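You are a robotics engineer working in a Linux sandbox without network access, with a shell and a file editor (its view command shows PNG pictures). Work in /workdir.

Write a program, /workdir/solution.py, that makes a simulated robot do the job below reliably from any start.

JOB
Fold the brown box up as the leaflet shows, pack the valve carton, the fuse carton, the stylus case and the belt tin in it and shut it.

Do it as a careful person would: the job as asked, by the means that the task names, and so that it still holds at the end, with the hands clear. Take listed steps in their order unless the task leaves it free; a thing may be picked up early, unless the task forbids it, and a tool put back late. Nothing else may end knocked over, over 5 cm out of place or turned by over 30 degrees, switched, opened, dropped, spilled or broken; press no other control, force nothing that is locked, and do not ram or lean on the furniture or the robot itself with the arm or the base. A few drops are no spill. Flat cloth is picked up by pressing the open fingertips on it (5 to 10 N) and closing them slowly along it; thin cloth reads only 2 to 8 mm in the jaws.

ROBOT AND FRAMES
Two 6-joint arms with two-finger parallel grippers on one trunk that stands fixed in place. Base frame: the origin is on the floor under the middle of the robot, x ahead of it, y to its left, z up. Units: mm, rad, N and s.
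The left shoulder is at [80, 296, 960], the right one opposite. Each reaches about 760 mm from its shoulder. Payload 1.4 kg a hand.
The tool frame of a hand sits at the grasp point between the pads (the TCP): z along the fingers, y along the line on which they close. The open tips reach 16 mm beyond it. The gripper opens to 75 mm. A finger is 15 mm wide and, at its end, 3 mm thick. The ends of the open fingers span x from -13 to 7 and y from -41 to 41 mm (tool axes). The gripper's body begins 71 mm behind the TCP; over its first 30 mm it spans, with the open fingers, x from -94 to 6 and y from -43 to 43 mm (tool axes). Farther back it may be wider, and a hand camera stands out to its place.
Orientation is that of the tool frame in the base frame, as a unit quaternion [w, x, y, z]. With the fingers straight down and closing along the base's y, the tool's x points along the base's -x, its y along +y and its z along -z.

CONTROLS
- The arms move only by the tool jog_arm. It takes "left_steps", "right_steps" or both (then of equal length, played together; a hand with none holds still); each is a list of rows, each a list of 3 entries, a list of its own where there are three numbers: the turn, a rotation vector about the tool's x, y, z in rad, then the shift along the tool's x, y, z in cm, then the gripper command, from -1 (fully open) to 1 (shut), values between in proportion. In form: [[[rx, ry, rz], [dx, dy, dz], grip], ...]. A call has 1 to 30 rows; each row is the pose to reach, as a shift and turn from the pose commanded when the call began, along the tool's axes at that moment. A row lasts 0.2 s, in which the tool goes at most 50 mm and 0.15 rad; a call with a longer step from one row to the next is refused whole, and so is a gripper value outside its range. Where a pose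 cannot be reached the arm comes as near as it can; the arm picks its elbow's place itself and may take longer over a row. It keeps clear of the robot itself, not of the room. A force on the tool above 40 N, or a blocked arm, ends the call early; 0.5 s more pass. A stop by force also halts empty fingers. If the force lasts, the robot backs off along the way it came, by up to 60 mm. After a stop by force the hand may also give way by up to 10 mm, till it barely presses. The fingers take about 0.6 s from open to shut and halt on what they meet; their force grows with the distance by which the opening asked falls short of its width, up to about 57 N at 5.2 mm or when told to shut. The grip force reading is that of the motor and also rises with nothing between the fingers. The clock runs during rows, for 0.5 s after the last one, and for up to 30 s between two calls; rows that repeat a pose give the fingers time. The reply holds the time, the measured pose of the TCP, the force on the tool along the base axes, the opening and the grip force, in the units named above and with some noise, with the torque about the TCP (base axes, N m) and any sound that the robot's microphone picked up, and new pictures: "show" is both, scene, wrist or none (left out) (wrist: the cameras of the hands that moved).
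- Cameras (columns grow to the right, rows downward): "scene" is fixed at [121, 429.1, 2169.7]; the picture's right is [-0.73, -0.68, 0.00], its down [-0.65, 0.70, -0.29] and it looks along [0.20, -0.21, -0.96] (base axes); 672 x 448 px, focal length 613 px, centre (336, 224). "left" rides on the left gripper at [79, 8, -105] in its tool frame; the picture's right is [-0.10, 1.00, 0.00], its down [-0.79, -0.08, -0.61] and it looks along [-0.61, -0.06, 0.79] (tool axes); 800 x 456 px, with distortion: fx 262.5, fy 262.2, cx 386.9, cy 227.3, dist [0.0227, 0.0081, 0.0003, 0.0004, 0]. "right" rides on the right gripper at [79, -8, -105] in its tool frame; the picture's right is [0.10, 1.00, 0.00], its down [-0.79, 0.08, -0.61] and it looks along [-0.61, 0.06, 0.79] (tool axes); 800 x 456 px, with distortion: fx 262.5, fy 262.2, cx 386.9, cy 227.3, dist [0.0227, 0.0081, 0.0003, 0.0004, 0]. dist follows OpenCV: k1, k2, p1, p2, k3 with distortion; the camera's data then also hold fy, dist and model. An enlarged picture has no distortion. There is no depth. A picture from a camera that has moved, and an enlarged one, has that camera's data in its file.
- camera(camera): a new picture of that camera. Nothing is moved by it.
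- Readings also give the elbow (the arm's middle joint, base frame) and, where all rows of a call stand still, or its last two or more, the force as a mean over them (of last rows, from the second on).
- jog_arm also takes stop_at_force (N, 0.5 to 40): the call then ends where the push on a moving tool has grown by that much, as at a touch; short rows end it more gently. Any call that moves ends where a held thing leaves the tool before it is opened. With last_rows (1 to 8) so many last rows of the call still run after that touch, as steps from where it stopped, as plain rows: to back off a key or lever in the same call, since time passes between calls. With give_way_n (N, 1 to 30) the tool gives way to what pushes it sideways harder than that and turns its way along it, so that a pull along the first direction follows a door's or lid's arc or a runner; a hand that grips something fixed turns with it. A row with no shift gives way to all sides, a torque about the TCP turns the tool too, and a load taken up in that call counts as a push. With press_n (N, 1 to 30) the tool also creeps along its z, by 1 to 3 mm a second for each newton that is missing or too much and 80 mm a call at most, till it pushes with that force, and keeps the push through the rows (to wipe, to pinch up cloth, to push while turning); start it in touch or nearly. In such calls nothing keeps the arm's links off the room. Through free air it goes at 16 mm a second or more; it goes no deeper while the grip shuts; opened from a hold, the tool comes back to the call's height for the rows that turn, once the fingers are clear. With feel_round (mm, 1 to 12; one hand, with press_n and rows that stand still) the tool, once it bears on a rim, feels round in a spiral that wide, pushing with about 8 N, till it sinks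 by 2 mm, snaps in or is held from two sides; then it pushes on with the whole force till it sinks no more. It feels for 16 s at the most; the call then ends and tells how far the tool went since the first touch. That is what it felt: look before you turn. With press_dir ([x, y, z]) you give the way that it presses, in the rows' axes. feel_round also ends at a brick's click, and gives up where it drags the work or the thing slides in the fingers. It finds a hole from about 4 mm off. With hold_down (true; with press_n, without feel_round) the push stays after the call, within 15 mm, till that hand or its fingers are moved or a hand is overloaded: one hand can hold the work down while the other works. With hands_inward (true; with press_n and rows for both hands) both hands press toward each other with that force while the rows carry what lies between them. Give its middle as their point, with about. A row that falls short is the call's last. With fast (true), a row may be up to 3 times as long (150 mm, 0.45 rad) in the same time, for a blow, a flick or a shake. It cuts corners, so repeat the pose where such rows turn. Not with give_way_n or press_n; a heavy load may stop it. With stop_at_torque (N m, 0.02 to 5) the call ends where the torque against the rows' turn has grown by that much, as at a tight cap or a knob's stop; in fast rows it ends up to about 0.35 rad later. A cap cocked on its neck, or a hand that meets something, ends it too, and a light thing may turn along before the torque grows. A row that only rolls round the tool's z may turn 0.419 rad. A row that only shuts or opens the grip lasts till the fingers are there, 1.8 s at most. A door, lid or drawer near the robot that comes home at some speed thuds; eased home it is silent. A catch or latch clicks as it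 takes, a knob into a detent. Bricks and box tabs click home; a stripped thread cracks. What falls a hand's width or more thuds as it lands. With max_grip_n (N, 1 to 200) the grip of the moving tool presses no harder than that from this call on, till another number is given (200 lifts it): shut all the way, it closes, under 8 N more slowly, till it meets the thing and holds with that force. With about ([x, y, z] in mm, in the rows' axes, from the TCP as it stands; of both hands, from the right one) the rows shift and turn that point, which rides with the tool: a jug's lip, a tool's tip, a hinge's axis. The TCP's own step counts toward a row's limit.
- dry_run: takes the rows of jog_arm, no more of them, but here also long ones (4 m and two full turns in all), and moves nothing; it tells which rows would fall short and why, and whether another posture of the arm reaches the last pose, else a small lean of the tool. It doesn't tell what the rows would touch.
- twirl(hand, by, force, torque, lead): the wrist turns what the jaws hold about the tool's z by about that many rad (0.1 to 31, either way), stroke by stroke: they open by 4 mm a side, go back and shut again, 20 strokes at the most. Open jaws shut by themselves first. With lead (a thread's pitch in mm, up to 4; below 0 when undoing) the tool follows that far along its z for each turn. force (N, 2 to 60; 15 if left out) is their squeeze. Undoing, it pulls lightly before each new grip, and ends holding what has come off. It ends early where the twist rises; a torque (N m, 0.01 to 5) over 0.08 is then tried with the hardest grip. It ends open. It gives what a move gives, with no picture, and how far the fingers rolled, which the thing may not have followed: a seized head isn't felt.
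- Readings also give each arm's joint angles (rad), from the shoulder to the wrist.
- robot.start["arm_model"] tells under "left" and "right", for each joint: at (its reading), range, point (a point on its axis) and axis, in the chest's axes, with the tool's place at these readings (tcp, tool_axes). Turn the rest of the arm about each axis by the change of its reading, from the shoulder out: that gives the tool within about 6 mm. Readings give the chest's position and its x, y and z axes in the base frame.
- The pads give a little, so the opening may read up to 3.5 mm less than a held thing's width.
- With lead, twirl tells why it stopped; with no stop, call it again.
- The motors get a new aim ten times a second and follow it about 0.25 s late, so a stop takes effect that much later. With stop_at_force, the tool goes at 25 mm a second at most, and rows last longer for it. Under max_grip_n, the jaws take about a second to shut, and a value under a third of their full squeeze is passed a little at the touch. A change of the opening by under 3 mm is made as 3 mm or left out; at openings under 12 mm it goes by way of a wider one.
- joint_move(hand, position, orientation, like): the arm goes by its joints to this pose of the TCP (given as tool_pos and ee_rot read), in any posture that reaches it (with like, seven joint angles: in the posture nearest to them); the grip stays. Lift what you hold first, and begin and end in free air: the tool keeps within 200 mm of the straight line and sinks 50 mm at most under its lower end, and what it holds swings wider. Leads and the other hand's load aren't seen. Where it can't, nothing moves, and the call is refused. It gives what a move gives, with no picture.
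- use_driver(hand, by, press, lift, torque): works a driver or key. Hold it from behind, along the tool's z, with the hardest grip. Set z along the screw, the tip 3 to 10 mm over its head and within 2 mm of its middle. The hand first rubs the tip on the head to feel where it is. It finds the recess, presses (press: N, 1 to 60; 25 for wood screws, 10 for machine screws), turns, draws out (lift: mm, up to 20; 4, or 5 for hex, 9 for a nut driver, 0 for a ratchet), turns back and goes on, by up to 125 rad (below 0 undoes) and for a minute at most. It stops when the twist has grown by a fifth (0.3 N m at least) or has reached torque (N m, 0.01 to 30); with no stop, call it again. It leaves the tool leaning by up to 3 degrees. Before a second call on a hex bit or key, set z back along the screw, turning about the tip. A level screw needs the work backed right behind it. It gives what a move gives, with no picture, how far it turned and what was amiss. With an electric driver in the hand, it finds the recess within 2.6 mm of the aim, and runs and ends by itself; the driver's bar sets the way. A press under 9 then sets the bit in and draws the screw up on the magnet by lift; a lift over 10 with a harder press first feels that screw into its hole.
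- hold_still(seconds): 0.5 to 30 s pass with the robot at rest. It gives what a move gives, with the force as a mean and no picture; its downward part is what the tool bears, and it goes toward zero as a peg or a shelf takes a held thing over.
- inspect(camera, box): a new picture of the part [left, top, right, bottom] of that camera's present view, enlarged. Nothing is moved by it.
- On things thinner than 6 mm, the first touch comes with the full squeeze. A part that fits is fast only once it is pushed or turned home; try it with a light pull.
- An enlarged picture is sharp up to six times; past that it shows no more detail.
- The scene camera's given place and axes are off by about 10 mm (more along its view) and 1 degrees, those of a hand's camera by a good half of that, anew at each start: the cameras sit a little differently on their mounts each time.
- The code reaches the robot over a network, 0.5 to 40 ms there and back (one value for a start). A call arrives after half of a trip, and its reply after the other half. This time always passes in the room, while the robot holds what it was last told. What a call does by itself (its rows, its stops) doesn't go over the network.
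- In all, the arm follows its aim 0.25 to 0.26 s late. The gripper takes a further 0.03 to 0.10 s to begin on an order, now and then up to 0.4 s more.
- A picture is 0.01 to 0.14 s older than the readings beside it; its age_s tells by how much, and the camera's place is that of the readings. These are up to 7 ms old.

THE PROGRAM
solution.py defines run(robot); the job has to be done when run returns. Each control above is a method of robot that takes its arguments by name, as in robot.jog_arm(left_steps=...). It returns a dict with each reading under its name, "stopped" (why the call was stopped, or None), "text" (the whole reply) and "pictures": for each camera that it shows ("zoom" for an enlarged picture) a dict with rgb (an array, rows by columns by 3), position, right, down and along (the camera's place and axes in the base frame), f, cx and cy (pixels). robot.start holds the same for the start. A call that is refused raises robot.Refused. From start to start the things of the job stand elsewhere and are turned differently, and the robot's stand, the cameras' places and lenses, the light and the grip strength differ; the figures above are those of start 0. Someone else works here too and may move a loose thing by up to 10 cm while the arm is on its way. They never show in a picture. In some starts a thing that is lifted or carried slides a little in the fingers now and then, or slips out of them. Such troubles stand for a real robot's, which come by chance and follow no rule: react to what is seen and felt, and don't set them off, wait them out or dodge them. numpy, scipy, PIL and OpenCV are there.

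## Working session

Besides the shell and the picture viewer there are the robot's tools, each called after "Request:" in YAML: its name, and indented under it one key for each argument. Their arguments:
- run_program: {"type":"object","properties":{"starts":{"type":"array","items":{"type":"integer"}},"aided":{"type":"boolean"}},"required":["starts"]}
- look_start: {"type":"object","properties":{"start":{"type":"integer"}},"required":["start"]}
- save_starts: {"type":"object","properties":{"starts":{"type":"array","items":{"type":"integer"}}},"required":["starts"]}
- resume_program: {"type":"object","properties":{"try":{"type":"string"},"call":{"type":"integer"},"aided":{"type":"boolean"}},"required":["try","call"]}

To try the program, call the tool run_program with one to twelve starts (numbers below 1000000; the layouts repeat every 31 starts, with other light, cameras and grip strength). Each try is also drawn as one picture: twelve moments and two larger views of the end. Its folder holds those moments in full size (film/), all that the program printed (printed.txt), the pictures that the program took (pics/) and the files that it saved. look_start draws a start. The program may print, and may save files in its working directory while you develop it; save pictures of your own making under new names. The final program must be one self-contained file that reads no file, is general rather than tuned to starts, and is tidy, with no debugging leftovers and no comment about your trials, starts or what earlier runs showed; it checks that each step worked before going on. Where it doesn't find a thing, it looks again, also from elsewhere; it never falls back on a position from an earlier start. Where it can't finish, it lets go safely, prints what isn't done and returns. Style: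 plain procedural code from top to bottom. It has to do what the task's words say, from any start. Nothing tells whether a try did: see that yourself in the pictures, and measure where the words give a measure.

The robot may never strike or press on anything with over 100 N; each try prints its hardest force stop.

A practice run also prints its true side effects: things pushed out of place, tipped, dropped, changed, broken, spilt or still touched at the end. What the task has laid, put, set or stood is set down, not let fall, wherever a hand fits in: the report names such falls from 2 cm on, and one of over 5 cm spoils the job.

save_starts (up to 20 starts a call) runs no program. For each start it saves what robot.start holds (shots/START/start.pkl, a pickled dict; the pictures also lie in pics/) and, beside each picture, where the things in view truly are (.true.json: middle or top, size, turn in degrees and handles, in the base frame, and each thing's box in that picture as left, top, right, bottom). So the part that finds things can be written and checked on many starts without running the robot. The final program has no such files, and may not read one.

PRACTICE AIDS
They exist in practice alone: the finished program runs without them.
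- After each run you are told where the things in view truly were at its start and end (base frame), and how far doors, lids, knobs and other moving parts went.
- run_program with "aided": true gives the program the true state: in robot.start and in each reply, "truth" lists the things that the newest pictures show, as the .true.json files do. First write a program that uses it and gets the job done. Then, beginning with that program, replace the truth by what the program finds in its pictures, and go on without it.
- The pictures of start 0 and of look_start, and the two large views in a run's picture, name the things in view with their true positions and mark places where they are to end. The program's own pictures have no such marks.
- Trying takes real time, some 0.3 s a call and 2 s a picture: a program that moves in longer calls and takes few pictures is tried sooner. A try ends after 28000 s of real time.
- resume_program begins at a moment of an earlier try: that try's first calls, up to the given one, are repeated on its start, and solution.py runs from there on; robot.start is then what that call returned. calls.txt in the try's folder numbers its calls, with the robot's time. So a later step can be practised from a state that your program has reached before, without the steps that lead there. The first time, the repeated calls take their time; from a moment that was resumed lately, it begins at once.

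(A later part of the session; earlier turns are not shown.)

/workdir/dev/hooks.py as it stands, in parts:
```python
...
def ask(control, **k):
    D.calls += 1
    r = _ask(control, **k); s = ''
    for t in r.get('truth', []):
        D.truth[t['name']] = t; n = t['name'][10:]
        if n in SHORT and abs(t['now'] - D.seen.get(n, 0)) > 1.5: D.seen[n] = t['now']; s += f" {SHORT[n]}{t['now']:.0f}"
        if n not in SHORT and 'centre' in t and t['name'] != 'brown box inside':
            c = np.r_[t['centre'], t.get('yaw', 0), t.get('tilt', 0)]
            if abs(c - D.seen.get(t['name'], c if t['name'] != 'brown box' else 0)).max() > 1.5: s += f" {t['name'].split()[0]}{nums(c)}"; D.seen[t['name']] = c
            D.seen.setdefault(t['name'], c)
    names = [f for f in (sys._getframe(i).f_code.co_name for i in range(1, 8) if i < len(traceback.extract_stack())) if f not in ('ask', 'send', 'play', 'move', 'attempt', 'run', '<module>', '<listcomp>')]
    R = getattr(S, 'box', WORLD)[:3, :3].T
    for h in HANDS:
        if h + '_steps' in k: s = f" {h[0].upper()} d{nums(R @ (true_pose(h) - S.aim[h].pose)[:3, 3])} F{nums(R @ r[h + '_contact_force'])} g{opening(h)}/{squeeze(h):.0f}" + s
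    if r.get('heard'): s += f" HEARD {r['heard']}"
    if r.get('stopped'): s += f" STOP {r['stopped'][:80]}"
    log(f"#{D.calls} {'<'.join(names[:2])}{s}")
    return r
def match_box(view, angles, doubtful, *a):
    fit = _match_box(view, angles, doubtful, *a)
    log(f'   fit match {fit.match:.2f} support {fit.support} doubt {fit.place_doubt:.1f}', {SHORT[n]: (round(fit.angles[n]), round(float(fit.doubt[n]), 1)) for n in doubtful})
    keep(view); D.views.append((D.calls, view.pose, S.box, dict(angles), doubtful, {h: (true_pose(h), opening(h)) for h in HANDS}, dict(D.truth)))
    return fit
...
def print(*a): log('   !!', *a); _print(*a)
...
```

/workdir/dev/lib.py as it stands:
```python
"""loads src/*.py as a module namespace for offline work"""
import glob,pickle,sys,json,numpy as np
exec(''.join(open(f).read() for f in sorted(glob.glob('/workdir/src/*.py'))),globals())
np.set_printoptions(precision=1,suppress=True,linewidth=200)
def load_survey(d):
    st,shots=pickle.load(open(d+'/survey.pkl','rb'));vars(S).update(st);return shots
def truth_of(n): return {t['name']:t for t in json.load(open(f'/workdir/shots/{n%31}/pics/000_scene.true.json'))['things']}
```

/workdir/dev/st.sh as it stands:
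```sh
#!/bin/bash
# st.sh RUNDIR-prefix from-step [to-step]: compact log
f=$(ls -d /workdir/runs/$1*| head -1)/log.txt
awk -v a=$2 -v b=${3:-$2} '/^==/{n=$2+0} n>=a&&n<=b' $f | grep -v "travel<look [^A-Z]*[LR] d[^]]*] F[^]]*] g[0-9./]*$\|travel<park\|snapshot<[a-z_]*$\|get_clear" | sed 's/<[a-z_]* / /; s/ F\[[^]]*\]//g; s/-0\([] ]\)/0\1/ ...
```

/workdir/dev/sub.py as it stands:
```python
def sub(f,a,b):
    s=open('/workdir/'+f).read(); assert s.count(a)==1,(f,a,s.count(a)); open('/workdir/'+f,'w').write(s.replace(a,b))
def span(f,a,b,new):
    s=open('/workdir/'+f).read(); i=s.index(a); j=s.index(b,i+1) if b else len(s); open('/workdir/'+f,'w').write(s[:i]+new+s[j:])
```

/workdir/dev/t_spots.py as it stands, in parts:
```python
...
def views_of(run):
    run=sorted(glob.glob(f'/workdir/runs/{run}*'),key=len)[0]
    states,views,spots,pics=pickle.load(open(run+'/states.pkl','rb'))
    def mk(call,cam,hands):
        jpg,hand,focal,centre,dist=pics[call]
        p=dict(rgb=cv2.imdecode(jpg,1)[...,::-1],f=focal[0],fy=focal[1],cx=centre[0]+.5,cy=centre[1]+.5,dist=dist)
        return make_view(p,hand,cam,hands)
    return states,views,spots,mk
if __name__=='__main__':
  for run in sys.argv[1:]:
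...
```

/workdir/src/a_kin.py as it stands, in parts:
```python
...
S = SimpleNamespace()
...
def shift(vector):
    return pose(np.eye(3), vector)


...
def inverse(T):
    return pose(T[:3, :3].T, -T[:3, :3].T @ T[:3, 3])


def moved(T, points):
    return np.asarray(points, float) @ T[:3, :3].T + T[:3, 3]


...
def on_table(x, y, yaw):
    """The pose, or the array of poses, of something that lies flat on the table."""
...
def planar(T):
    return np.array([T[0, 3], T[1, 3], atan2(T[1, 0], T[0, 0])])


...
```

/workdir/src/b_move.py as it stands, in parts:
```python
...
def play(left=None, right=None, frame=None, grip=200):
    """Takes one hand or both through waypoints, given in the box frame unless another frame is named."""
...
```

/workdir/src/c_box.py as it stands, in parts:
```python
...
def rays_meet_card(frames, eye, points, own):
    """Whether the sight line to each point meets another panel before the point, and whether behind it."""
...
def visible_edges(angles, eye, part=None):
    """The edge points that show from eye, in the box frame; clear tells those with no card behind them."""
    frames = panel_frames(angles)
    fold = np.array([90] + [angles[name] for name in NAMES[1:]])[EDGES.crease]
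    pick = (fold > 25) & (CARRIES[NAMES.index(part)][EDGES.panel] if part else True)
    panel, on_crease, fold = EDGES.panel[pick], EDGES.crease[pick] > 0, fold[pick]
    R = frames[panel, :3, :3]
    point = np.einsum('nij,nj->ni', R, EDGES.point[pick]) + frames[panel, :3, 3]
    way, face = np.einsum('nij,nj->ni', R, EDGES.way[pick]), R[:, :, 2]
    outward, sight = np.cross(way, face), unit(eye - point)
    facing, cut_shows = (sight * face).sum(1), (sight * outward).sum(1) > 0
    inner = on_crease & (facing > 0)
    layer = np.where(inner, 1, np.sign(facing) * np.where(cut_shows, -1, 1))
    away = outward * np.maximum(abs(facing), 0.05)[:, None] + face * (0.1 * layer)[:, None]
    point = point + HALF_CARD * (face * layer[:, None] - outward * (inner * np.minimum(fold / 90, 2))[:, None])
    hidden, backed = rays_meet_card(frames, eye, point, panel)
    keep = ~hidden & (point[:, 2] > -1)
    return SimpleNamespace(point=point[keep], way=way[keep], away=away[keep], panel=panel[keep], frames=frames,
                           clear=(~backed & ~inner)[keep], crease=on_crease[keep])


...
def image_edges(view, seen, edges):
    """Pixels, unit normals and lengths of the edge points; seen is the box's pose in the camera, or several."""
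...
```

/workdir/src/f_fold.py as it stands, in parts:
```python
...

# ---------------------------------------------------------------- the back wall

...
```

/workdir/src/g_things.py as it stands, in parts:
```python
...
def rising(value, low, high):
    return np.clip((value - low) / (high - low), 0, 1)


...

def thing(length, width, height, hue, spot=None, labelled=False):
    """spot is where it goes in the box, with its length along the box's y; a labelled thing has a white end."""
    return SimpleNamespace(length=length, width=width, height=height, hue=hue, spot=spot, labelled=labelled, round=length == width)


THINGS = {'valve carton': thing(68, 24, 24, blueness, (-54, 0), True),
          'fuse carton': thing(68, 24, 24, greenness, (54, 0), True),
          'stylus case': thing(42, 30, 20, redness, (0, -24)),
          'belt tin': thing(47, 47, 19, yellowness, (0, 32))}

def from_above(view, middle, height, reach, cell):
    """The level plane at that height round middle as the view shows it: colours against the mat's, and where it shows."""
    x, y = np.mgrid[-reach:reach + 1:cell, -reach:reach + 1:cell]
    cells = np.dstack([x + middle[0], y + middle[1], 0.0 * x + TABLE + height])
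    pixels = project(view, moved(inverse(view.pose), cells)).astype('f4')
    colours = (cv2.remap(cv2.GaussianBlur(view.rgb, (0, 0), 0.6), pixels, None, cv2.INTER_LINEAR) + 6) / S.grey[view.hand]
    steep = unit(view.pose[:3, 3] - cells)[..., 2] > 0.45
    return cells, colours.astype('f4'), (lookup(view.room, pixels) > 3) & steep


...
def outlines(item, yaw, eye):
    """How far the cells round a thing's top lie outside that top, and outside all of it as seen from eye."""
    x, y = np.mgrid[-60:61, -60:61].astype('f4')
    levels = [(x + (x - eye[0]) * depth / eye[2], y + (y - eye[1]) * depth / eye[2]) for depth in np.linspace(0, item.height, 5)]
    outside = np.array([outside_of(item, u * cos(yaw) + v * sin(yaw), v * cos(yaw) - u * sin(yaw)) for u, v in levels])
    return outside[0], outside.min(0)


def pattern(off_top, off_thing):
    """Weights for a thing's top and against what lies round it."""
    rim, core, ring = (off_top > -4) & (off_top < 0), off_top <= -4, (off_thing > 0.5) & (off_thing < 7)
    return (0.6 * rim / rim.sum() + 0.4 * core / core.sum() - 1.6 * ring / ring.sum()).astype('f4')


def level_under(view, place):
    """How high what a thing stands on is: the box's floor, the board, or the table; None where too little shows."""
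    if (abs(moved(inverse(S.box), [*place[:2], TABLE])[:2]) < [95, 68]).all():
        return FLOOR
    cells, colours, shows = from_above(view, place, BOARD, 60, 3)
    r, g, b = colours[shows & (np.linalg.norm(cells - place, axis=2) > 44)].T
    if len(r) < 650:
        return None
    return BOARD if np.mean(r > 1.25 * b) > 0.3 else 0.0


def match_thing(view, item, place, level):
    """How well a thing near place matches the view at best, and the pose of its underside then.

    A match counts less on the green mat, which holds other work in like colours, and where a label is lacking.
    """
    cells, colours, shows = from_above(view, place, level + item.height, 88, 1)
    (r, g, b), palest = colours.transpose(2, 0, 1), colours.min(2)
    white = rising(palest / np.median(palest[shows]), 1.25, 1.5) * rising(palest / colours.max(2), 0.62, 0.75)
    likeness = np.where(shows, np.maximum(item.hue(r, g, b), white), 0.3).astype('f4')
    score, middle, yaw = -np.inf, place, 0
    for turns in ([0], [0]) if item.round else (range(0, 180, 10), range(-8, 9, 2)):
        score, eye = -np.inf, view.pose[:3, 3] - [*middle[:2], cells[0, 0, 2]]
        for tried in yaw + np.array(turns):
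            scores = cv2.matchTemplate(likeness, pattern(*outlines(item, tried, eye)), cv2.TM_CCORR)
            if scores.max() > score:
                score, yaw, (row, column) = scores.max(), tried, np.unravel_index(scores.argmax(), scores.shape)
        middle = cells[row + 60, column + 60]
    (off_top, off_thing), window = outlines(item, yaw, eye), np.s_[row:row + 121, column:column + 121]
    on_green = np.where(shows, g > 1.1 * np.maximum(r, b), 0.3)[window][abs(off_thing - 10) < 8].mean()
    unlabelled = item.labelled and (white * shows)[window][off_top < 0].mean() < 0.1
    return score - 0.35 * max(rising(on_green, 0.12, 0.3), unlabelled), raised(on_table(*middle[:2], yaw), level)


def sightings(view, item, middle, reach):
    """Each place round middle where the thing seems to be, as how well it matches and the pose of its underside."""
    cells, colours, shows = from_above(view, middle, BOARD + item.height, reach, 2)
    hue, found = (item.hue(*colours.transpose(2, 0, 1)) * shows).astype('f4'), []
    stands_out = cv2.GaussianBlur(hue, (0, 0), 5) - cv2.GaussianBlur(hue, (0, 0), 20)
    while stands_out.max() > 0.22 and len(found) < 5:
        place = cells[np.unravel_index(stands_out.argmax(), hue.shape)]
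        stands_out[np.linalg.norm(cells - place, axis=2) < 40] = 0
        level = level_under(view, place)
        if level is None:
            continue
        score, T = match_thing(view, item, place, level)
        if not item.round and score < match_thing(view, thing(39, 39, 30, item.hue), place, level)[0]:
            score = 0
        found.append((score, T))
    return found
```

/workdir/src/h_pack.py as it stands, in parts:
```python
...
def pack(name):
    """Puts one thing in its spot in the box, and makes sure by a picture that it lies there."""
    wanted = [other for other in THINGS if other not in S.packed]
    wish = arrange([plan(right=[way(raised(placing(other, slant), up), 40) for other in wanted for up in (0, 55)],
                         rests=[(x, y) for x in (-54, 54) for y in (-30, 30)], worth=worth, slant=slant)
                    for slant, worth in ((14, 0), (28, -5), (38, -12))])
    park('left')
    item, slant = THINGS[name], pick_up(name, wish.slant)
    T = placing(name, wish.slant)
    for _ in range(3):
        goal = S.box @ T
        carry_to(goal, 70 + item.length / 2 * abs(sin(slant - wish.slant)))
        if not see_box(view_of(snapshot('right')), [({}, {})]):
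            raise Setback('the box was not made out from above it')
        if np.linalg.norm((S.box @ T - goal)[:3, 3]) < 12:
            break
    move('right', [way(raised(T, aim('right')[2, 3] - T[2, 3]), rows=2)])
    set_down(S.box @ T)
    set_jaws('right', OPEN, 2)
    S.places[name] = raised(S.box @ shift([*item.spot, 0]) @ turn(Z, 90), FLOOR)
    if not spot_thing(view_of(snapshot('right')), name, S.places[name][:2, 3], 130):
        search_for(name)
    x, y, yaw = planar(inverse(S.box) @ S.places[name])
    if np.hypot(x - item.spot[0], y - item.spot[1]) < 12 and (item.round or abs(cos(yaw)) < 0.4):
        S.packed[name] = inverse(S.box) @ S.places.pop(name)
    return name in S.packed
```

View /workdir/pics/m.png

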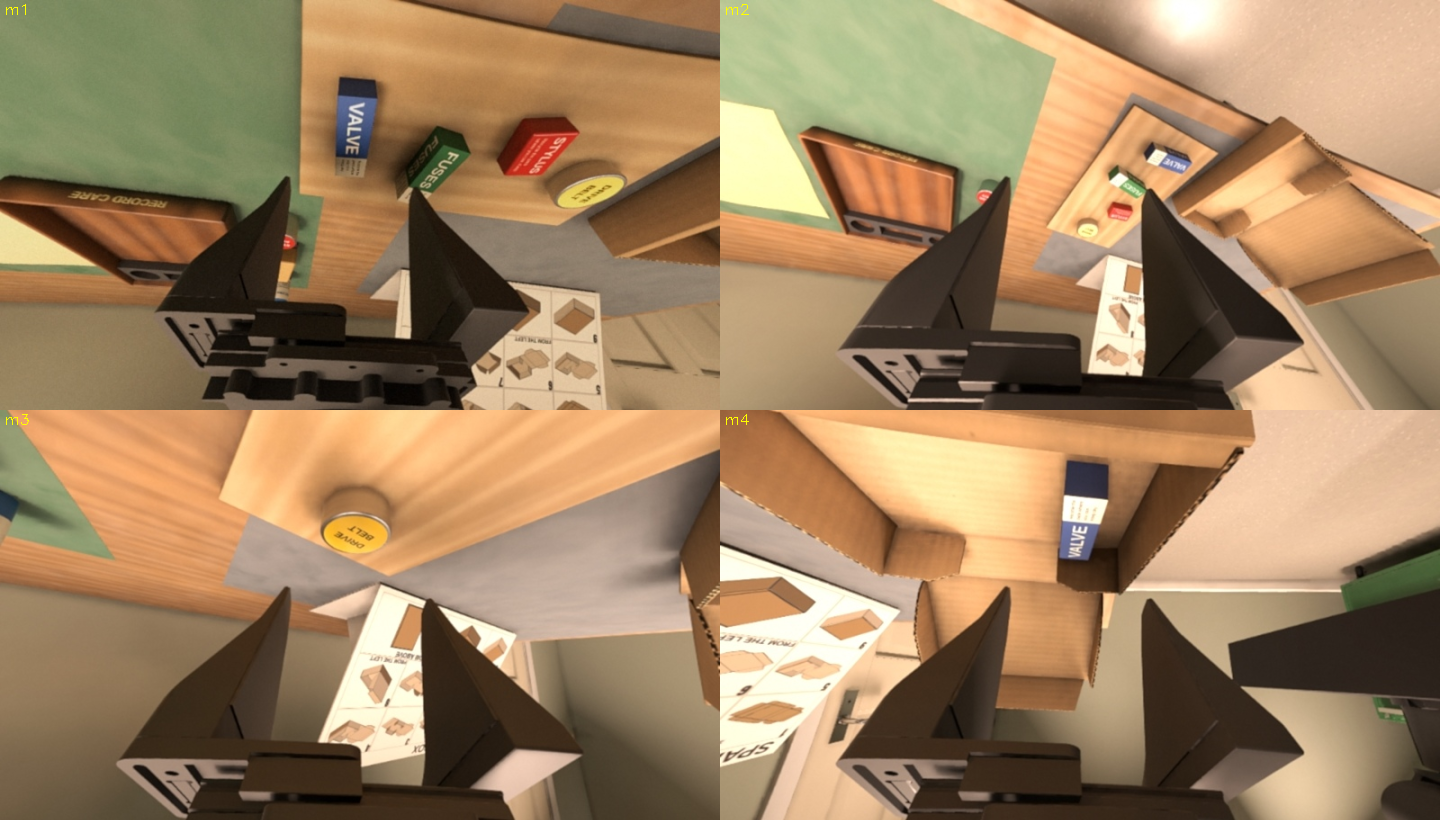

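```bash
cd /workdir && cat > /tmp/t.py <<'EOF'
import sys
sys.argv=['x']
src=open('/workdir/dev/t_spots.py').read().replace("__name__=='__main__'","False")
exec(src)
code=open('/workdir/src/g_things.py').read()
code=code.replace("    return score - 0.35 * max(","    print(item.length,round(score,2),'green',round(on_green,2),'white',round((white * shows)[window][off_top < 0].mean(),2),middle,yaw); TILES.append(np.hstack([np.clip(colours[...,::-1]*150,0,255),np.dstack([likeness*255]*3)]).astype('u1'))\n    return score - 0.35 * max(")
exec(code);TILES=[]
for run,c in (('081_start3',413),('081_start0',662),('081_start0',620),('081_start26',484),('081_start26',446)):
    states,views,spots,mk=views_of(run)
    for call,name,a,cam,box,grey,hands,truth in spots:
        if call==c and (c!=446 or name[0]=='b'):
            S.box,S.grey=box,grey;view=mk(call,cam,hands);print(run,c,name,truth[name]['centre']);n=len(TILES);sightings(view,THINGS[name],*a);TILES[n+1:]=[]
TILES+=[TILES[0]*0]*(-len(TILES)%2)
cv2.imwrite('/workdir/pics/m.png',cv2.resize(np.vstack([np.hstack(TILES[i:i+2]) for i in range(0,len(TILES),2)]),None,fx=1.7,fy=1.7))
EOF
python3 /tmp/t.py
```

```text
081_start3 413 valve carton [357.0, -269.0, 762.0]
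68 0.68 green 0.0 white 0.08 [ 344. -274.  774.] 6
39 0.54 green 0.01 white 0.1 [ 340. -274.  780.] 0
081_start0 662 belt tin [642.0, -62.0, 759.0]
47 0.54 green 0.01 white 0.01 [637. -61. 769.] 0
47 0.15 green 0.03 white 0.12 [ 654. -127.  769.] 0
081_start0 620 fuse carton [498.0, -52.0, 762.0]
68 0.67 green 0.07 white 0.3 [493. -65. 774.] 76
39 0.35 green 0.1 white 0.33 [492. -77. 780.] 0
68 0.62 green 0.09 white 0.29 [491. -71. 774.] 74
39 0.34 green 0.1 white 0.33 [492. -77. 780.] 0
081_start26 484 belt tin [496.0, -81.0, 759.0]
47 0.59 green 0.0 white 0.01 [492. -80. 769.] 0
47 0.33 green 0.1 white 0.98 [587. -30. 769.] 0
081_start26 446 belt tin [496.0, -81.0, 759.0]
47 0.58 green 0.01 white 0.0 [491. -83. 769.] 0
47 0.15 green 0.32 white 0.02 [ 551. -358.  769.] 0
47 0.22 green 0.24 white 0.0 [ 555. -297.  769.] 0
47 0.05 green 0.27 white 0.0 [ 612. -363.  769.] 0
47 0.27 green 0.13 white 0.34 [ 340. -114.  769.] 0
```

View /workdir/pics/m.png

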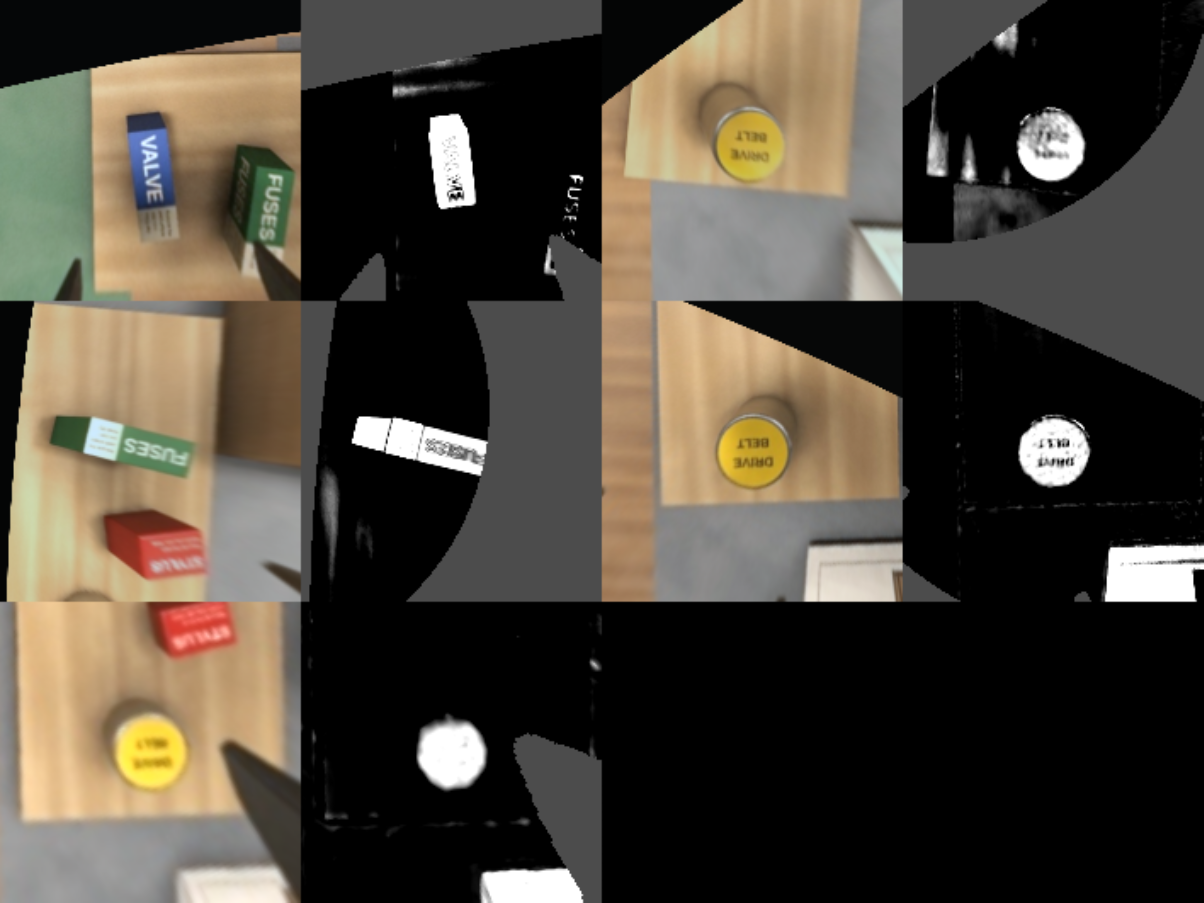

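```bash
cd /workdir && cat > /tmp/e1.py <<'EOF'
exec(open('/workdir/dev/sub.py').read())
f='src/g_things.py'
span(f,"def thing(","def from_above",'''def thing(length, width, height, hue, spot=None, play=11, labelled=False):
    """spot is where it goes in the box, with its length along y and that much play; a labelled thing has a white end."""
    return SimpleNamespace(length=length, width=width, height=height, hue=hue, spot=spot, play=play, labelled=labelled,
                           round=length == width)


THINGS = {'valve carton': thing(68, 24, 24, blueness, (-55, 4), 20, True),
          'fuse carton': thing(68, 24, 24, greenness, (55, 4), 20, True),
          'stylus case': thing(42, 30, 20, redness, (0, -21)),
          'belt tin': thing(47, 47, 19, yellowness, (0, 36))}


''')
sub(f,"    return outside[0], outside.min(0)","    return outside[0] + 2.5 * item.round, outside.min(0)")
span(f,"def pattern(","def level_under",'''def pattern(off_top, off_thing):
    """Weights for a thing's top and against what lies round it."""
    rim, core, ring = (off_top > -4) & (off_top < 0), off_top <= -4, (off_thing > 0.5) & (off_thing < 7)
    return np.dstack([0.6 * rim / rim.sum() + 0.4 * core / core.sum(), -1.6 * ring / ring.sum()]).astype('f4')


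''')
sub(f,"""    white = rising(palest / np.median(palest[shows]), 1.25, 1.5) * rising(palest / colours.max(2), 0.62, 0.75)
    likeness = np.where(shows, np.maximum(item.hue(r, g, b), white), 0.3).astype('f4')
""","""    pale = rising(palest / colours.max(2), 0.62, 0.75)
    white = pale * rising(palest / np.median(palest[shows]), 1.25, 1.5)
    label = np.maximum(white, 0.7 * pale * (item.labelled and level > 0))
    likeness = np.where(shows, np.maximum(item.hue(r, g, b), [label, white]), 0.3).transpose(1, 2, 0).astype('f4')
""")
sub(f,"(white * shows)[window]","(label * shows)[window]")
sub(f,"if not item.round and score <","if not (item.round or item.labelled) and score <")
sub('src/h_pack.py',"if np.hypot(x - item.spot[0], y - item.spot[1]) < 12 and","if abs(x - item.spot[0]) < 11 and abs(y - item.spot[1]) < item.play and")
EOF
python3 /tmp/e1.py; python3 dev/t_spots.py 081_start3 081_start0 081_start26 081_start7 081_start9 081_start21; python3 dev/t_things.py; dev/st.sh 081_start0 15 | grep -v "^#.*\(travel\|anchor\)" | head -40
```

```text
081_start3 411v:0.81 411f:0.94 411s:0.90 411b:0.98 413vH:0.87 415v:0.96 417vH:0.87 419v:0.95 442vH:0.86 456v:0.96 475vH:0.86 481v:0.96 512vH:0.87
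081_start0 584v:0.89 584f:0.85/BAD0.45 584s:-1.00 584b:0.97/BAD0.44 586vH:0.81 596vH:0.91/BAD0.64 598vH:0.84/BAD0.60 620fH:0.76 630fH:0.83/BAD0.62 632fH:0.84 642fH:0.73 644sH:0.80 646sH:-1.00 648s:0.85 650sH:0.72 660sH:0.75 662bH:0.77 672bH:0.92
081_start26 446v:0.94 446f:0.94 446s:0.93 446b:0.84/BAD0.36 448vH:0.94 458vH:0.96 460fH:0.91 470fH:0.96 472sH:0.87 482sH:0.89 484bH:0.87/BAD0.37 494bH:0.93
081_start7 399v:0.93 399f:0.90/BAD0.44 399s:0.91 399b:1.00 401vH:0.94 411vH:0.98 413fH:0.93 423fH:0.77 425sH:0.89 436sH:0.84 438bH:0.99 449bH:0.91/BAD0.44
081_start9 458v:0.94 458f:0.91/BAD0.45 458s:0.00 458b:1.00 460vH:0.95 470vH:0.78 473fH:0.93 484fH:0.94 486sH:0.91 497sH:0.00 499bH:0.99 510bH:0.96/BAD0.45
081_start21 420v:0.78 420f:0.91/BAD0.48 420s:0.90 420b:1.00/BAD0.47 422vH:0.94 432vH:0.96 434fH:0.92 444fH:0.95 446sH:0.82 456sH:0.87 458bH:0.71 469bH:0.97
valve carton 1:0.93/2 3:0.96/-1 5:0.90/-3 6:0.93/2 7:0.06/27m 8:0.94/0 9:0.87/6 10:0.95/-5 11:0.95/0 13:0.97/-3 16:0.96/2 17:0.95/2 18:0.89/-7 20:0.95/2 23:0.93/2 25:0.94/0 26:0.97/3 28:0.94/4 29:0.96/4 30:0.96/3 
   BAD 0:0.66@401,-24 1:0.47@692,-352 1:0.77@313,-130 6:0.71@332,-46 15:0.64@750,-398 17:0.44@722,-418 20:0.68@354,-200 22:0.62@688,-447 23:0.78@330,-222 27:0.74@446,-134 28:0.75@329,-60 30:0.41@725,-477
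fuse carton 1:0.90/3 2:0.84/5 3:0.95/0 4:0.90/1 5:0.90/-2 6:0.92/3 8:0.90/-3 10:0.91/-4 11:0.91/1 13:0.92/-2 16:0.93/3 18:0.90/-4 19:0.92/1 23:0.92/1 25:0.84/1 26:0.95/6 28:0.87/3 29:0.93/5 30:0.94/4 
   BAD 0:0.72@462,-54 1:0.58@604,-382 2:0.73@350,-144 3:0.63@667,-279 3:0.49@616,-279 4:0.48@682,-356 4:0.81@437,-112 5:0.65@677,-435 5:0.46@532,-430 5:0.65@674,-435 5:0.49@627,-435 9:0.60@778,-412 11:0.56@284,-408 12:0.78@375,-85 12:0.41@721,-362 13:0.42@294,-308 14:0.49@708,-350 15:0.53@692,-468 15:0.55@646,-441 17:0.60@689,-449 17:0.56@684,-449 19:0.56@622,-321 20:0.66@712,-401 20:0.68@658,-465 21:0.60@738,-418 21:0.60@738,-418 23:0.78@704,-486 24:0.68@698,-523 24:0.68@698,-523 27:0.62@742,-443 28:0.57@652,-341 28:0.49@594,-341 30:0.73@694,-431 30:0.74@692,-431
stylus case 3:0.94/1 5:0.87/-1 6:0.91/2 8:0.95/0 10:0.96/-7 11:0.84/-2 18:MISS 19:0.93/0 22:0.82/-1 24:0.81/-1 25:0.93/0 26:0.96/3 28:0.79/2 29:0.88/0 
   BAD 9:0.70@508,-112
belt tin 3:0.82/0 5:1.00/0 7:0.52/0m 8:1.00/0 10:1.00/0 11:0.81/0 13:1.00/0 14:1.00/0 16:1.00/0 18:1.00/0 22:0.79/0 25:1.00/0 26:1.00/0 29:1.00/0 
   BAD 4:0.41@439,-110 8:0.50@461,-165 18:0.45@579,-218 20:0.48@646,-459 20:0.52@648,-459 21:0.41@762,-418 24:0.42@401,-78 24:0.50@473,-146 24:0.44@718,-471
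time 1.1264504828760702 3.0874288082122803
== 15 shut the lid
#675 take_hold L d[-3 0 -1] g31 
#676 set_jaws L d[-2 0 -1] g2.1/57 brown[426 143 742 -11 0] valve[376 168 755 -100 0] fuse[482 146 755 -100 0] stylus[424 128 753 
#677 slide_to L d[0 0 0] g2.1/57 brown[430 163 742 -11 0] valve[379 189 756 -101 0] fuse[485 165 755 -100 0] stylus[428 148 754 -1
#678 set_jaws L d[0 0 0] g30 
#679 leave_hold L d[1 0 2] g30 
   fit match 0.87 support 85 doubt 0.6 {}
   LOOK [431 165 -11] err [1 0 1] LB79/82 LF96/90
   PLAN [431 165 -11] margin 26 worth 0 
#683 shut_lid L d[-1 -3 -1] g0.0/44
#685 shut_lid R d[-4 0 -7] g0.0/42
#686 shut_lid L d[-4 -6 -2] g0.0/43 LID47 BW80
#687 shut_lid L d[-5 1 -4] g59 BW90 LID59 LB90
#688 shut_lid R d[1 1 -1] g0.0/43 WT83 RB90
#689 shut_lid R d[-1 5 2] g0.0/43 L d[-5 -2 -4] g59 FL100 LID63
#690 shut_lid R d[-1 0 -3] g0.0/43 L d[-5 -1 -5] g56 FL113 LID74
#691 shut_lid R d[2 1 -7] g0.0/42 L d[-6 5 -5] g57.0/3 FL111 BW87 LID86
#692 shut_lid R d[-2 -4 -5] g0.0/42 L d[-7 -7 -4] g54 brown[425 151 741 -13 0] valve[375 177 755 -102 0] fuse[481 151 755 -101 0] 
#693 shut_lid L d[0 -1 2] g54 
   fit match 0.70 support 33 doubt 1.1 {}
   fit match 0.48 support 29 doubt 0.5 {'LID': (20, 8.2), 'FL': (62, 10.0)}
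   fit match 0.39 support 35 doubt 0.4 {'LID': (35, 3.6), 'FL': (62, 4.5)}
   fit match 0.35 support 29 doubt 0.9 {'LID': (55, 3.7), 'FL': (62, 3.4)}
   fit match 0.12 support 3 doubt 1.3 {'LID': (55, 5.2), 'FL': (62, 3.9)}
   fit match 0.61 support 67 doubt 1.4 {'LID': (63, 2.8), 'FL': (62, 9.7)}
   fit match 0.64 support 29 doubt 1.0 {}
   fit match 0.50 support 30 doubt 0.5 {'LID': (20, 9.9), 'FL': (62, 10.0)}
   fit match 0.44 support 26 doubt 1.0 {'LID': (35, 3.7), 'FL': (62, 10.0)}
   fit match 0.04 support 2 doubt 10.0 {'LID': (55, 10.0), 'FL': (62, 10.0)}
   fit match 0.66 support 61 doubt 1.1 {'LID': (62, 2.4), 'FL': (93, 1.7)}
   fit match 0.59 support 50 doubt 1.6 {'LID': (64, 2.8), 'FL': (62, 9.7)}
   LOOK [426 139 -12] err [1 -13 1] LS85/90 LB79/90 LF96/90 RB84/90 LW87/93 FL93/86 LID62/94 BW72/89
   !! While trying to shut the lid: the box is out of reach
   fit match 0.59 support 40 doubt 0.9 {}
   fit match 0.69 support 43 doubt 0.4 {'LID': (20, 9.4), 'FL': (62, 10.0)}
   fit match 0.41 support 42 doubt 0.4 {'LID': (35, 4.1), 'FL': (62, 9.3)}
   fit match 0.38 support 39 doubt 0.4 {'LID': (55, 3.7), 'FL': (62, 9.8)}
   fit match 0.58 support 61 doubt 0.9 {'LID': (38, 1.2), 'FL': (62, 3.3)}
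   fit match 0.59 support 62 doubt 1.1 {'LID': (64, 3.0), 'FL': (62, 9.6)}
   fit match 0.31 support 43 doubt 0.6 {'LID': (20, 10.0), 'FL': (62, 10.0)}
```

```bash
cd /workdir && cat > /tmp/e1.py <<'EOF'
exec(open('/workdir/dev/sub.py').read())
f='src/g_things.py'
span(f,"def thing(","def from_above",'''def thing(length, width, height, hue, spot=None, play=11, labelled=False, rim=0):
    """A thing goes to its spot in the box, lengthwise along y and with that much play.

    A labelled thing has a white end, and rim is the width of a bare rim round its coloured top.
    """
    return SimpleNamespace(length=length, width=width, height=height, hue=hue, spot=spot, play=play, labelled=labelled,
                           rim=rim, round=length == width)


THINGS = {'valve carton': thing(68, 24, 24, blueness, (-55, 4), play=20, labelled=True),
          'fuse carton': thing(68, 24, 24, greenness, (55, 4), play=20, labelled=True),
          'stylus case': thing(42, 30, 20, redness, (0, -21)),
          'belt tin': thing(47, 47, 19, yellowness, (0, 36), rim=2.5)}


''')
sub(f,"2.5 * item.round","item.rim")
sub(f,"if not (item.round or item.labelled) and score <","if not item.round and score <")
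EOF
python3 /tmp/e1.py; python3 dev/t_spots.py 081_start3 081_start0 081_start26 081_start7 081_start9 081_start21; python3 dev/t_things.py
```

```text
081_start3 411v:0.81 411f:0.94 411s:0.90 411b:0.98 413vH:0.87 415v:0.96 417vH:0.87 419v:0.95 442vH:0.86 456v:0.96 475vH:0.86 481v:0.96 512vH:0.87
081_start0 584v:0.89 584f:0.85/BAD0.45 584s:-1.00/BAD0.77 584b:0.97/BAD0.44 586vH:0.81 596vH:0.91/BAD0.64 598vH:0.84/BAD0.60 620fH:0.76 630fH:0.83/BAD0.62 632fH:0.84 642fH:0.73 644sH:0.80 646sH:-1.00 648s:0.85 650sH:0.72 660sH:0.75 662bH:0.77 672bH:0.92
081_start26 446v:0.94 446f:0.94 446s:0.93 446b:0.84/BAD0.36 448vH:0.94 458vH:0.96 460fH:0.91 470fH:0.96 472sH:0.87 482sH:0.89 484bH:0.87/BAD0.37 494bH:0.93
081_start7 399v:0.93 399f:0.90/BAD0.44 399s:0.91 399b:1.00 401vH:0.94 411vH:0.98 413fH:0.93 423fH:0.77 425sH:0.89 436sH:0.84 438bH:0.99 449bH:0.91/BAD0.44
081_start9 458v:0.94 458f:0.91/BAD0.45 458s:0.84 458b:1.00 460vH:0.95 470vH:0.78 473fH:0.93 484fH:0.94 486sH:0.91 497sH:0.69 499bH:0.99 510bH:0.96/BAD0.45
081_start21 420v:0.78 420f:0.91/BAD0.48 420s:0.90 420b:1.00/BAD0.47 422vH:0.94 432vH:0.96 434fH:0.92 444fH:0.95 446sH:0.82 456sH:0.87 458bH:0.71 469bH:0.97
valve carton 1:0.93/2 3:0.96/-1 5:0.90/-3 6:0.93/2 7:MISS 8:0.94/0 9:0.87/6 10:0.95/-5 11:0.95/0 13:0.97/-3 16:0.96/2 17:0.95/2 18:0.89/-7 20:0.95/2 23:0.93/2 25:0.94/0 26:0.97/3 28:0.94/4 29:0.96/4 30:0.96/3 
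   BAD 0:0.66@401,-24 1:0.47@692,-352 1:0.77@313,-130 6:0.71@332,-46 15:0.64@750,-398 17:0.44@722,-418 20:0.68@354,-200 22:0.62@688,-447 23:0.78@330,-222 27:0.74@446,-134 28:0.75@329,-60 30:0.41@725,-477
fuse carton 1:0.90/3 2:0.84/5 3:0.95/0 4:0.90/1 5:0.90/-2 6:0.92/3 8:0.90/-3 10:0.91/-4 11:0.91/1 13:0.92/-2 16:0.93/3 18:0.90/-4 19:0.92/1 23:0.92/1 25:0.84/1 26:0.95/6 28:0.87/3 29:0.93/5 30:0.94/4 
   BAD 0:0.72@462,-54 1:0.58@604,-382 2:0.73@350,-144 3:0.49@616,-279 4:0.48@682,-356 4:0.81@437,-112 5:0.65@677,-435 5:0.46@532,-430 5:0.65@674,-435 5:0.49@627,-435 9:0.60@778,-412 11:0.56@284,-408 12:0.78@375,-85 12:0.41@721,-362 13:0.42@294,-308 14:0.49@708,-350 15:0.53@692,-468 15:0.55@646,-441 17:0.60@689,-449 17:0.56@684,-449 19:0.56@622,-321 20:0.66@712,-401 20:0.68@658,-465 21:0.60@738,-418 21:0.60@738,-418 23:0.78@704,-486 24:0.68@698,-523 24:0.68@698,-523 27:0.62@742,-443 28:0.57@652,-341 28:0.49@594,-341 30:0.73@694,-431 30:0.74@692,-431
stylus case 3:0.94/1 5:0.87/-1 6:0.91/2 8:0.95/0 10:0.96/-7 11:0.84/-2 18:0.87/-1 19:0.93/0 22:0.82/-1 24:0.81/-1 25:0.93/0 26:0.96/3 28:0.79/2 29:0.88/0 
   BAD 9:0.70@508,-112 9:0.45@607,-377 21:0.49@641,-381 23:0.47@541,-507 30:0.42@526,-462
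belt tin 3:0.82/0 5:1.00/0 7:0.52/0m 8:1.00/0 10:1.00/0 11:0.81/0 13:1.00/0 14:1.00/0 16:1.00/0 18:1.00/0 22:0.79/0 25:1.00/0 26:1.00/0 29:1.00/0 
   BAD 4:0.41@439,-110 8:0.50@461,-165 18:0.45@579,-218 20:0.48@646,-459 20:0.52@648,-459 21:0.41@762,-418 24:0.42@401,-78 24:0.50@473,-146 24:0.44@718,-471
time 1.243078629816732 4.14046835899353
```

```bash
cd /workdir && cat > /tmp/e1.py <<'EOF'
exec(open('/workdir/dev/sub.py').read())
f='src/g_things.py'
sub(f,"0.7 * pale * (item.labelled and level > 0))","0.7 * pale * rising(g / r, 1.06, 1.02) * (item.labelled and level > 0))")
EOF
python3 /tmp/e1.py; python3 dev/t_spots.py 081_start3 081_start0; python3 dev/t_things.py | head -4
cat > /tmp/t.py <<'EOF'
import sys
sys.argv=['x']
exec(open('/workdir/dev/t_spots.py').read().replace("__name__=='__main__'","False"))
tiles=[]
for run in ('081_start0','081_start26','081_start7','081_start9','081_start21'):
    states,views,spots,mk=views_of(run)
    calls=[]
    for call,cam,box,angles,doubtful,hands,truth in views:
        if angles['back wall']==88 and angles['lid']==91 and call not in calls:
            calls.append(call)
            if len(calls)==1:
                view=mk(call,cam,hands);S.box=box
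                fit=match_box(view,angles,{},16,4,4);print(run,call,round(fit.match,2),fit.support,fit.place_doubt.round(1),{k:round(v) for k,v in fit.angles.items() if abs(v-angles[k])>2})
                im=np.ascontiguousarray(view.rgb[...,::-1].astype('u1'))
                e=visible_edges(fit.angles,moved(inverse(fit.box),cam[:3,3]));px,n,l=image_edges(view,inverse(cam)@fit.box,e)
                for p,c in zip(px,e.clear): cv2.circle(im,tuple(np.rint(p).astype(int).tolist()),1,(255,0,255) if c else (255,255,0),-1)
                tiles.append(im[:330,100:700])
tiles+=[tiles[0]*0]*(-len(tiles)%2)
cv2.imwrite('/workdir/pics/m.png',np.vstack([np.hstack(tiles[i:i+2]) for i in range(0,len(tiles),2)]))
EOF
python3 /tmp/t.py
```

```text
081_start3 411v:0.81 411f:0.92 411s:0.90 411b:0.98 413vH:0.86 415v:0.96 417vH:0.86 419v:0.95 442vH:0.86 456v:0.96 475vH:0.86 481v:0.96 512vH:0.86
081_start0 584v:0.89 584f:0.82/BAD0.44 584s:-1.00/BAD0.77 584b:0.97/BAD0.44 586vH:0.78 596vH:0.87/BAD0.62 598vH:0.80/BAD0.58 620fH:0.73 630fH:0.81/BAD0.61 632fH:0.83 642fH:0.72 644sH:0.80 646sH:-1.00 648s:0.85 650sH:0.72 660sH:0.75 662bH:0.77 672bH:0.92
valve carton 1:0.92/2 3:0.96/-1 5:0.90/-3 6:0.93/2 7:MISS 8:0.93/-2 9:0.87/6 10:0.95/-5 11:0.92/0 13:0.96/-3 16:0.96/2 17:0.95/2 18:0.88/-5 20:0.95/2 23:0.92/2 25:0.94/0 26:0.97/3 28:0.94/4 29:0.96/4 30:0.96/3 
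   BAD 0:0.65@401,-24 1:0.40@691,-350 1:0.76@313,-130 6:0.70@332,-46 15:0.63@750,-398 20:0.67@354,-200 23:0.77@330,-222 27:0.73@446,-134 28:0.50@720,-297 28:0.74@329,-60 30:0.53@760,-460
fuse carton 1:0.89/3 2:0.84/5 3:0.93/0 4:0.88/1 5:0.88/-4 6:0.92/3 8:0.85/-3 10:0.87/-4 11:0.87/1 13:0.89/-2 16:0.92/3 18:0.87/-4 19:0.91/1 23:0.90/1 25:0.82/1 26:0.95/4 28:0.81/5 29:0.93/5 30:0.94/6 
   BAD 0:0.70@462,-54 2:0.72@350,-144 4:0.79@437,-112 11:0.56@284,-408 12:0.77@375,-85 12:0.41@721,-362 13:0.42@294,-308 14:0.43@708,-348 15:0.53@692,-468 20:0.57@725,-420 20:0.61@658,-465 21:0.57@739,-419 21:0.57@738,-419 27:0.53@742,-442
081_start0 696 0.74 34 1.0 {'front wall': 84, 'left side': 90}
081_start26 509 0.77 30 1.3 {'left side': 92}
081_start7 464 0.84 32 1.4 {'front wall': 93, 'back wall': 85, 'lid': 93, 'left lid wing': 88}
081_start9 525 0.85 33 1.1 {'front wall': 92, 'left side': 92}
081_start21 484 0.89 41 0.8 {'front wall': 92, 'back wall': 85, 'left side': 93, 'right back ear': 90}
```

View /workdir/pics/m.png

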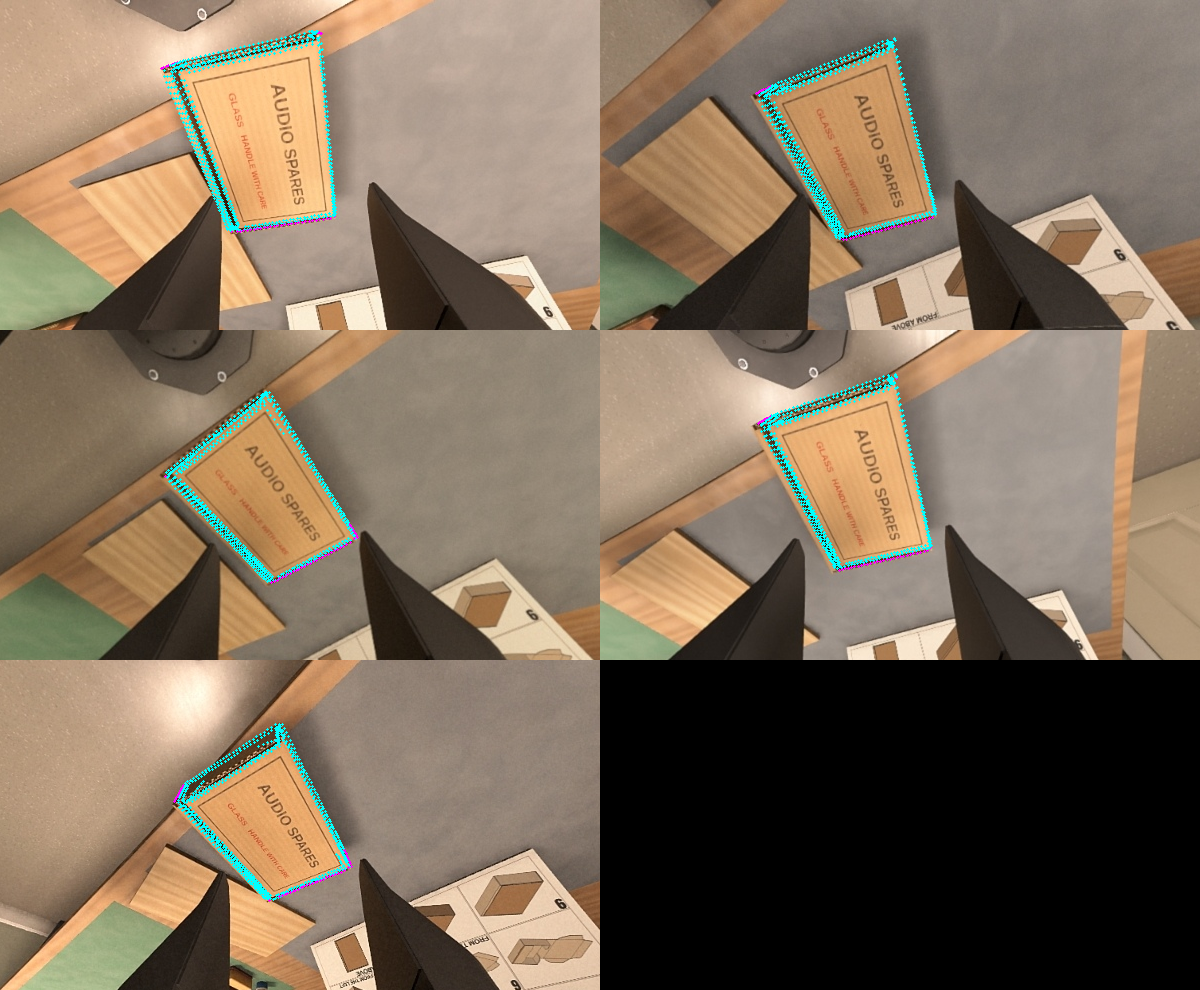

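```bash
cd /workdir && cat > dev/t_views.py <<'EOF'
"""t_views.py TAG RUN... : replays the saved box fits and stores the results under TAG"""
import sys
tag,runs=sys.argv[1],sys.argv[2:]
exec(open('/workdir/dev/t_spots.py').read().replace("__name__=='__main__'","False"))
res={}
for run in runs:
    states,views,spots,mk=views_of(run);seen=set();last=None
    for call,cam,box,angles,doubtful,hands,truth in views:
        key=(run,call,tuple(np.round(list(angles.values()))),tuple(doubtful))
        if key in seen or (run=='081_start3' and call>420): continue
        seen.add(key)
        if last!=call: view=mk(call,cam,hands);last=call
        S.box=box;fit=match_box(view,angles,doubtful,16,4,4);b=truth['brown box']
        err=planar(fit.box)-planar(on_table(*b['centre'][:2],b['yaw'])@shift([0,1.9,0]))
        true={n:truth['brown box '+n]['now'] for n in angles if 'brown box '+n in truth}
        res[key]=dict(match=fit.match,support=fit.support,doubt=fit.place_doubt,err=err,angles=fit.angles,true=true,doubtful=doubtful,given=angles,unsure=list(fit.unsure))
pickle.dump(res,open(f'/tmp/views_{tag}.pkl','wb'))
EOF
cat > dev/t_cmp.py <<'EOF'
import pickle,sys,numpy as np,collections
np.set_printoptions(precision=1,suppress=True,linewidth=200)
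for tag in sys.argv[1:]:
    R={}
    for t in tag.split('+'): R.update(pickle.load(open(f'/tmp/views_{t}.pkl','rb')))
    by=collections.defaultdict(list)
    for k,r in R.items(): by[k[:2]].append(r)
    best={k:max(v,key=lambda r:r['match']*r['support']**.15) for k,v in by.items()}
    ok={k:r for k,r in best.items() if r['match']>.5 and r['support']>(20 if r['match']>.75 else 35) and r['doubt']<1.8}
    med={run:np.median([r['err'] for k,r in ok.items() if k[0]==run],0) for run in {k[0] for k in ok}}
    e=np.array([r['err']-med[k[0]] for k,r in ok.items()])
    a=np.array([r['angles'][n]-r['true'][n] for r in ok.values() for n in r['doubtful'] if n in r['true'] and n not in r['unsure']])
    o=np.array([r['angles'][n]-r['true'][n] for r in ok.values() for n in r['true'] if n not in r['doubtful'] and r['true'][n]>20])
    print(tag,len(best),'ok',len(ok),'match',np.percentile([r['match']*100 for r in ok.values()],[2,10,50]),'support',np.percentile([r['support'] for r in ok.values()],[2,10,50]),'\n  pose rms',np.sqrt((e**2).mean(0)),'doubtful',len(a),'pcts',np.percentile(abs(a),[50,90,97,100]),'others',np.percentile(abs(o),[50,90,97,100]))
    for k,v in by.items():
        if len(v)>1: print('   ',k[0][4:],k[1],'true',[round(v[0]['true'].get(n,-1)) for n in ('front wall','wall top','back wall','lid')],' '.join(f"{r['match']:.2f}/{r['support']}"+'*'*(r is best[k]) for r in v))
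EOF
(python3 dev/t_views.py oldA 081_start0 081_start26 081_start7 081_start23 &  python3 dev/t_views.py oldB 081_start9 081_start21 081_start3 081_start14; wait) 2>&1 | tail -3; python3 dev/t_cmp.py oldA+oldB | head -2
```

```text
oldA+oldB 258 ok 242 match [58.2 68.  80.2] support [45.9 64.1 93.5] 
  pose rms [1.5 2.1 0.3] doubtful 143 pcts [ 1.1  4.8 14.4 53.5] others [ 1.   5.3  8.1 64.3]
```

```bash
cd /workdir && cat > /tmp/e1.py <<'EOF'
exec(open('/workdir/dev/sub.py').read())
sub('src/c_box.py',"    hidden, backed = rays_meet_card(frames, eye, point, panel)\n","    hidden = rays_meet_card(frames, eye, point, panel)[0]\n    backed = rays_meet_card(frames, eye, point + 5 * outward * on_crease[:, None], panel)[1]\n")
EOF
python3 /tmp/e1.py; (python3 dev/t_views.py newA 081_start0 081_start26 081_start7 081_start23 &  python3 dev/t_views.py newB 081_start9 081_start21 081_start3 081_start14; wait) 2>&1 | tail -3; python3 dev/t_cmp.py newA+newB
```

```text
newA+newB 258 ok 244 match [53.  67.7 78.5] support [ 59.4  86.6 119. ] 
  pose rms [1.5 1.8 0.3] doubtful 140 pcts [ 1.1  2.8  6.8 37. ] others [ 1.   5.3  8.3 64.1]
    start0 409 true [90, 78, 0, 0] 0.81/105* 0.49/71 0.50/70
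    start0 696 true [89, 83, 88, 95] 0.82/117* 0.48/87 0.45/81 0.34/48 0.27/43 0.80/130
    start0 704 true [89, 83, 88, 95] 0.48/68 0.51/73 0.51/72* 0.45/54 0.49/83 0.45/62
    start0 736 true [89, 83, 88, 95] 0.64/110* 0.50/92 0.48/90 0.34/43 0.39/69 0.58/103
    start0 751 true [90, 88, 88, 95] 0.47/57 0.52/64* 0.45/41 0.39/44 0.40/55 0.38/42
    start0 767 true [90, 88, 88, 95] 0.72/134* 0.43/86 0.44/91 0.51/107 0.59/111 0.64/121
    start26 264 true [90, 80, 0, 0] 0.82/105* 0.37/53 0.43/59
    start26 509 true [90, 79, 88, 95] 0.79/128* 0.46/84 0.44/80 0.40/74 0.20/24 0.60/97
    start7 253 true [90, 79, 0, 0] 0.87/110* 0.43/70 0.44/68
    start7 464 true [89, 85, 88, 94] 0.53/106* 0.41/83 0.42/78 0.29/48 0.28/46 0.36/86
    start7 466 true [89, 85, 88, 94] 0.78/124* 0.52/102 0.44/86 0.43/89 0.34/52 0.52/62
    start23 212 true [52, 51, 0, 0] 0.44/67 0.80/117* 0.57/84
    start23 263 true [37, 30, 0, 0] 0.12/18 0.21/33 0.30/52*
    start9 239 true [52, 53, 0, 0] 0.39/64 0.70/108* 0.48/76
    start9 286 true [90, 76, 0, 0] 0.75/95* 0.39/58 0.30/47
    start9 525 true [89, 83, 88, 95] 0.82/132* 0.49/93 0.47/94 0.50/94 0.45/72 0.67/116
    start21 252 true [90, 77, 0, 0] 0.82/141* 0.52/76 0.55/89
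    start21 484 true [89, 83, 87, 94] 0.66/148* 0.31/61 0.35/59 0.34/60 0.36/63 0.48/116
    start3 261 true [90, 79, 0, 0] 0.82/106* 0.45/64 0.54/78
    start14 244 true [90, 70, 0, 0] 0.80/102* 0.47/72 0.54/82
```

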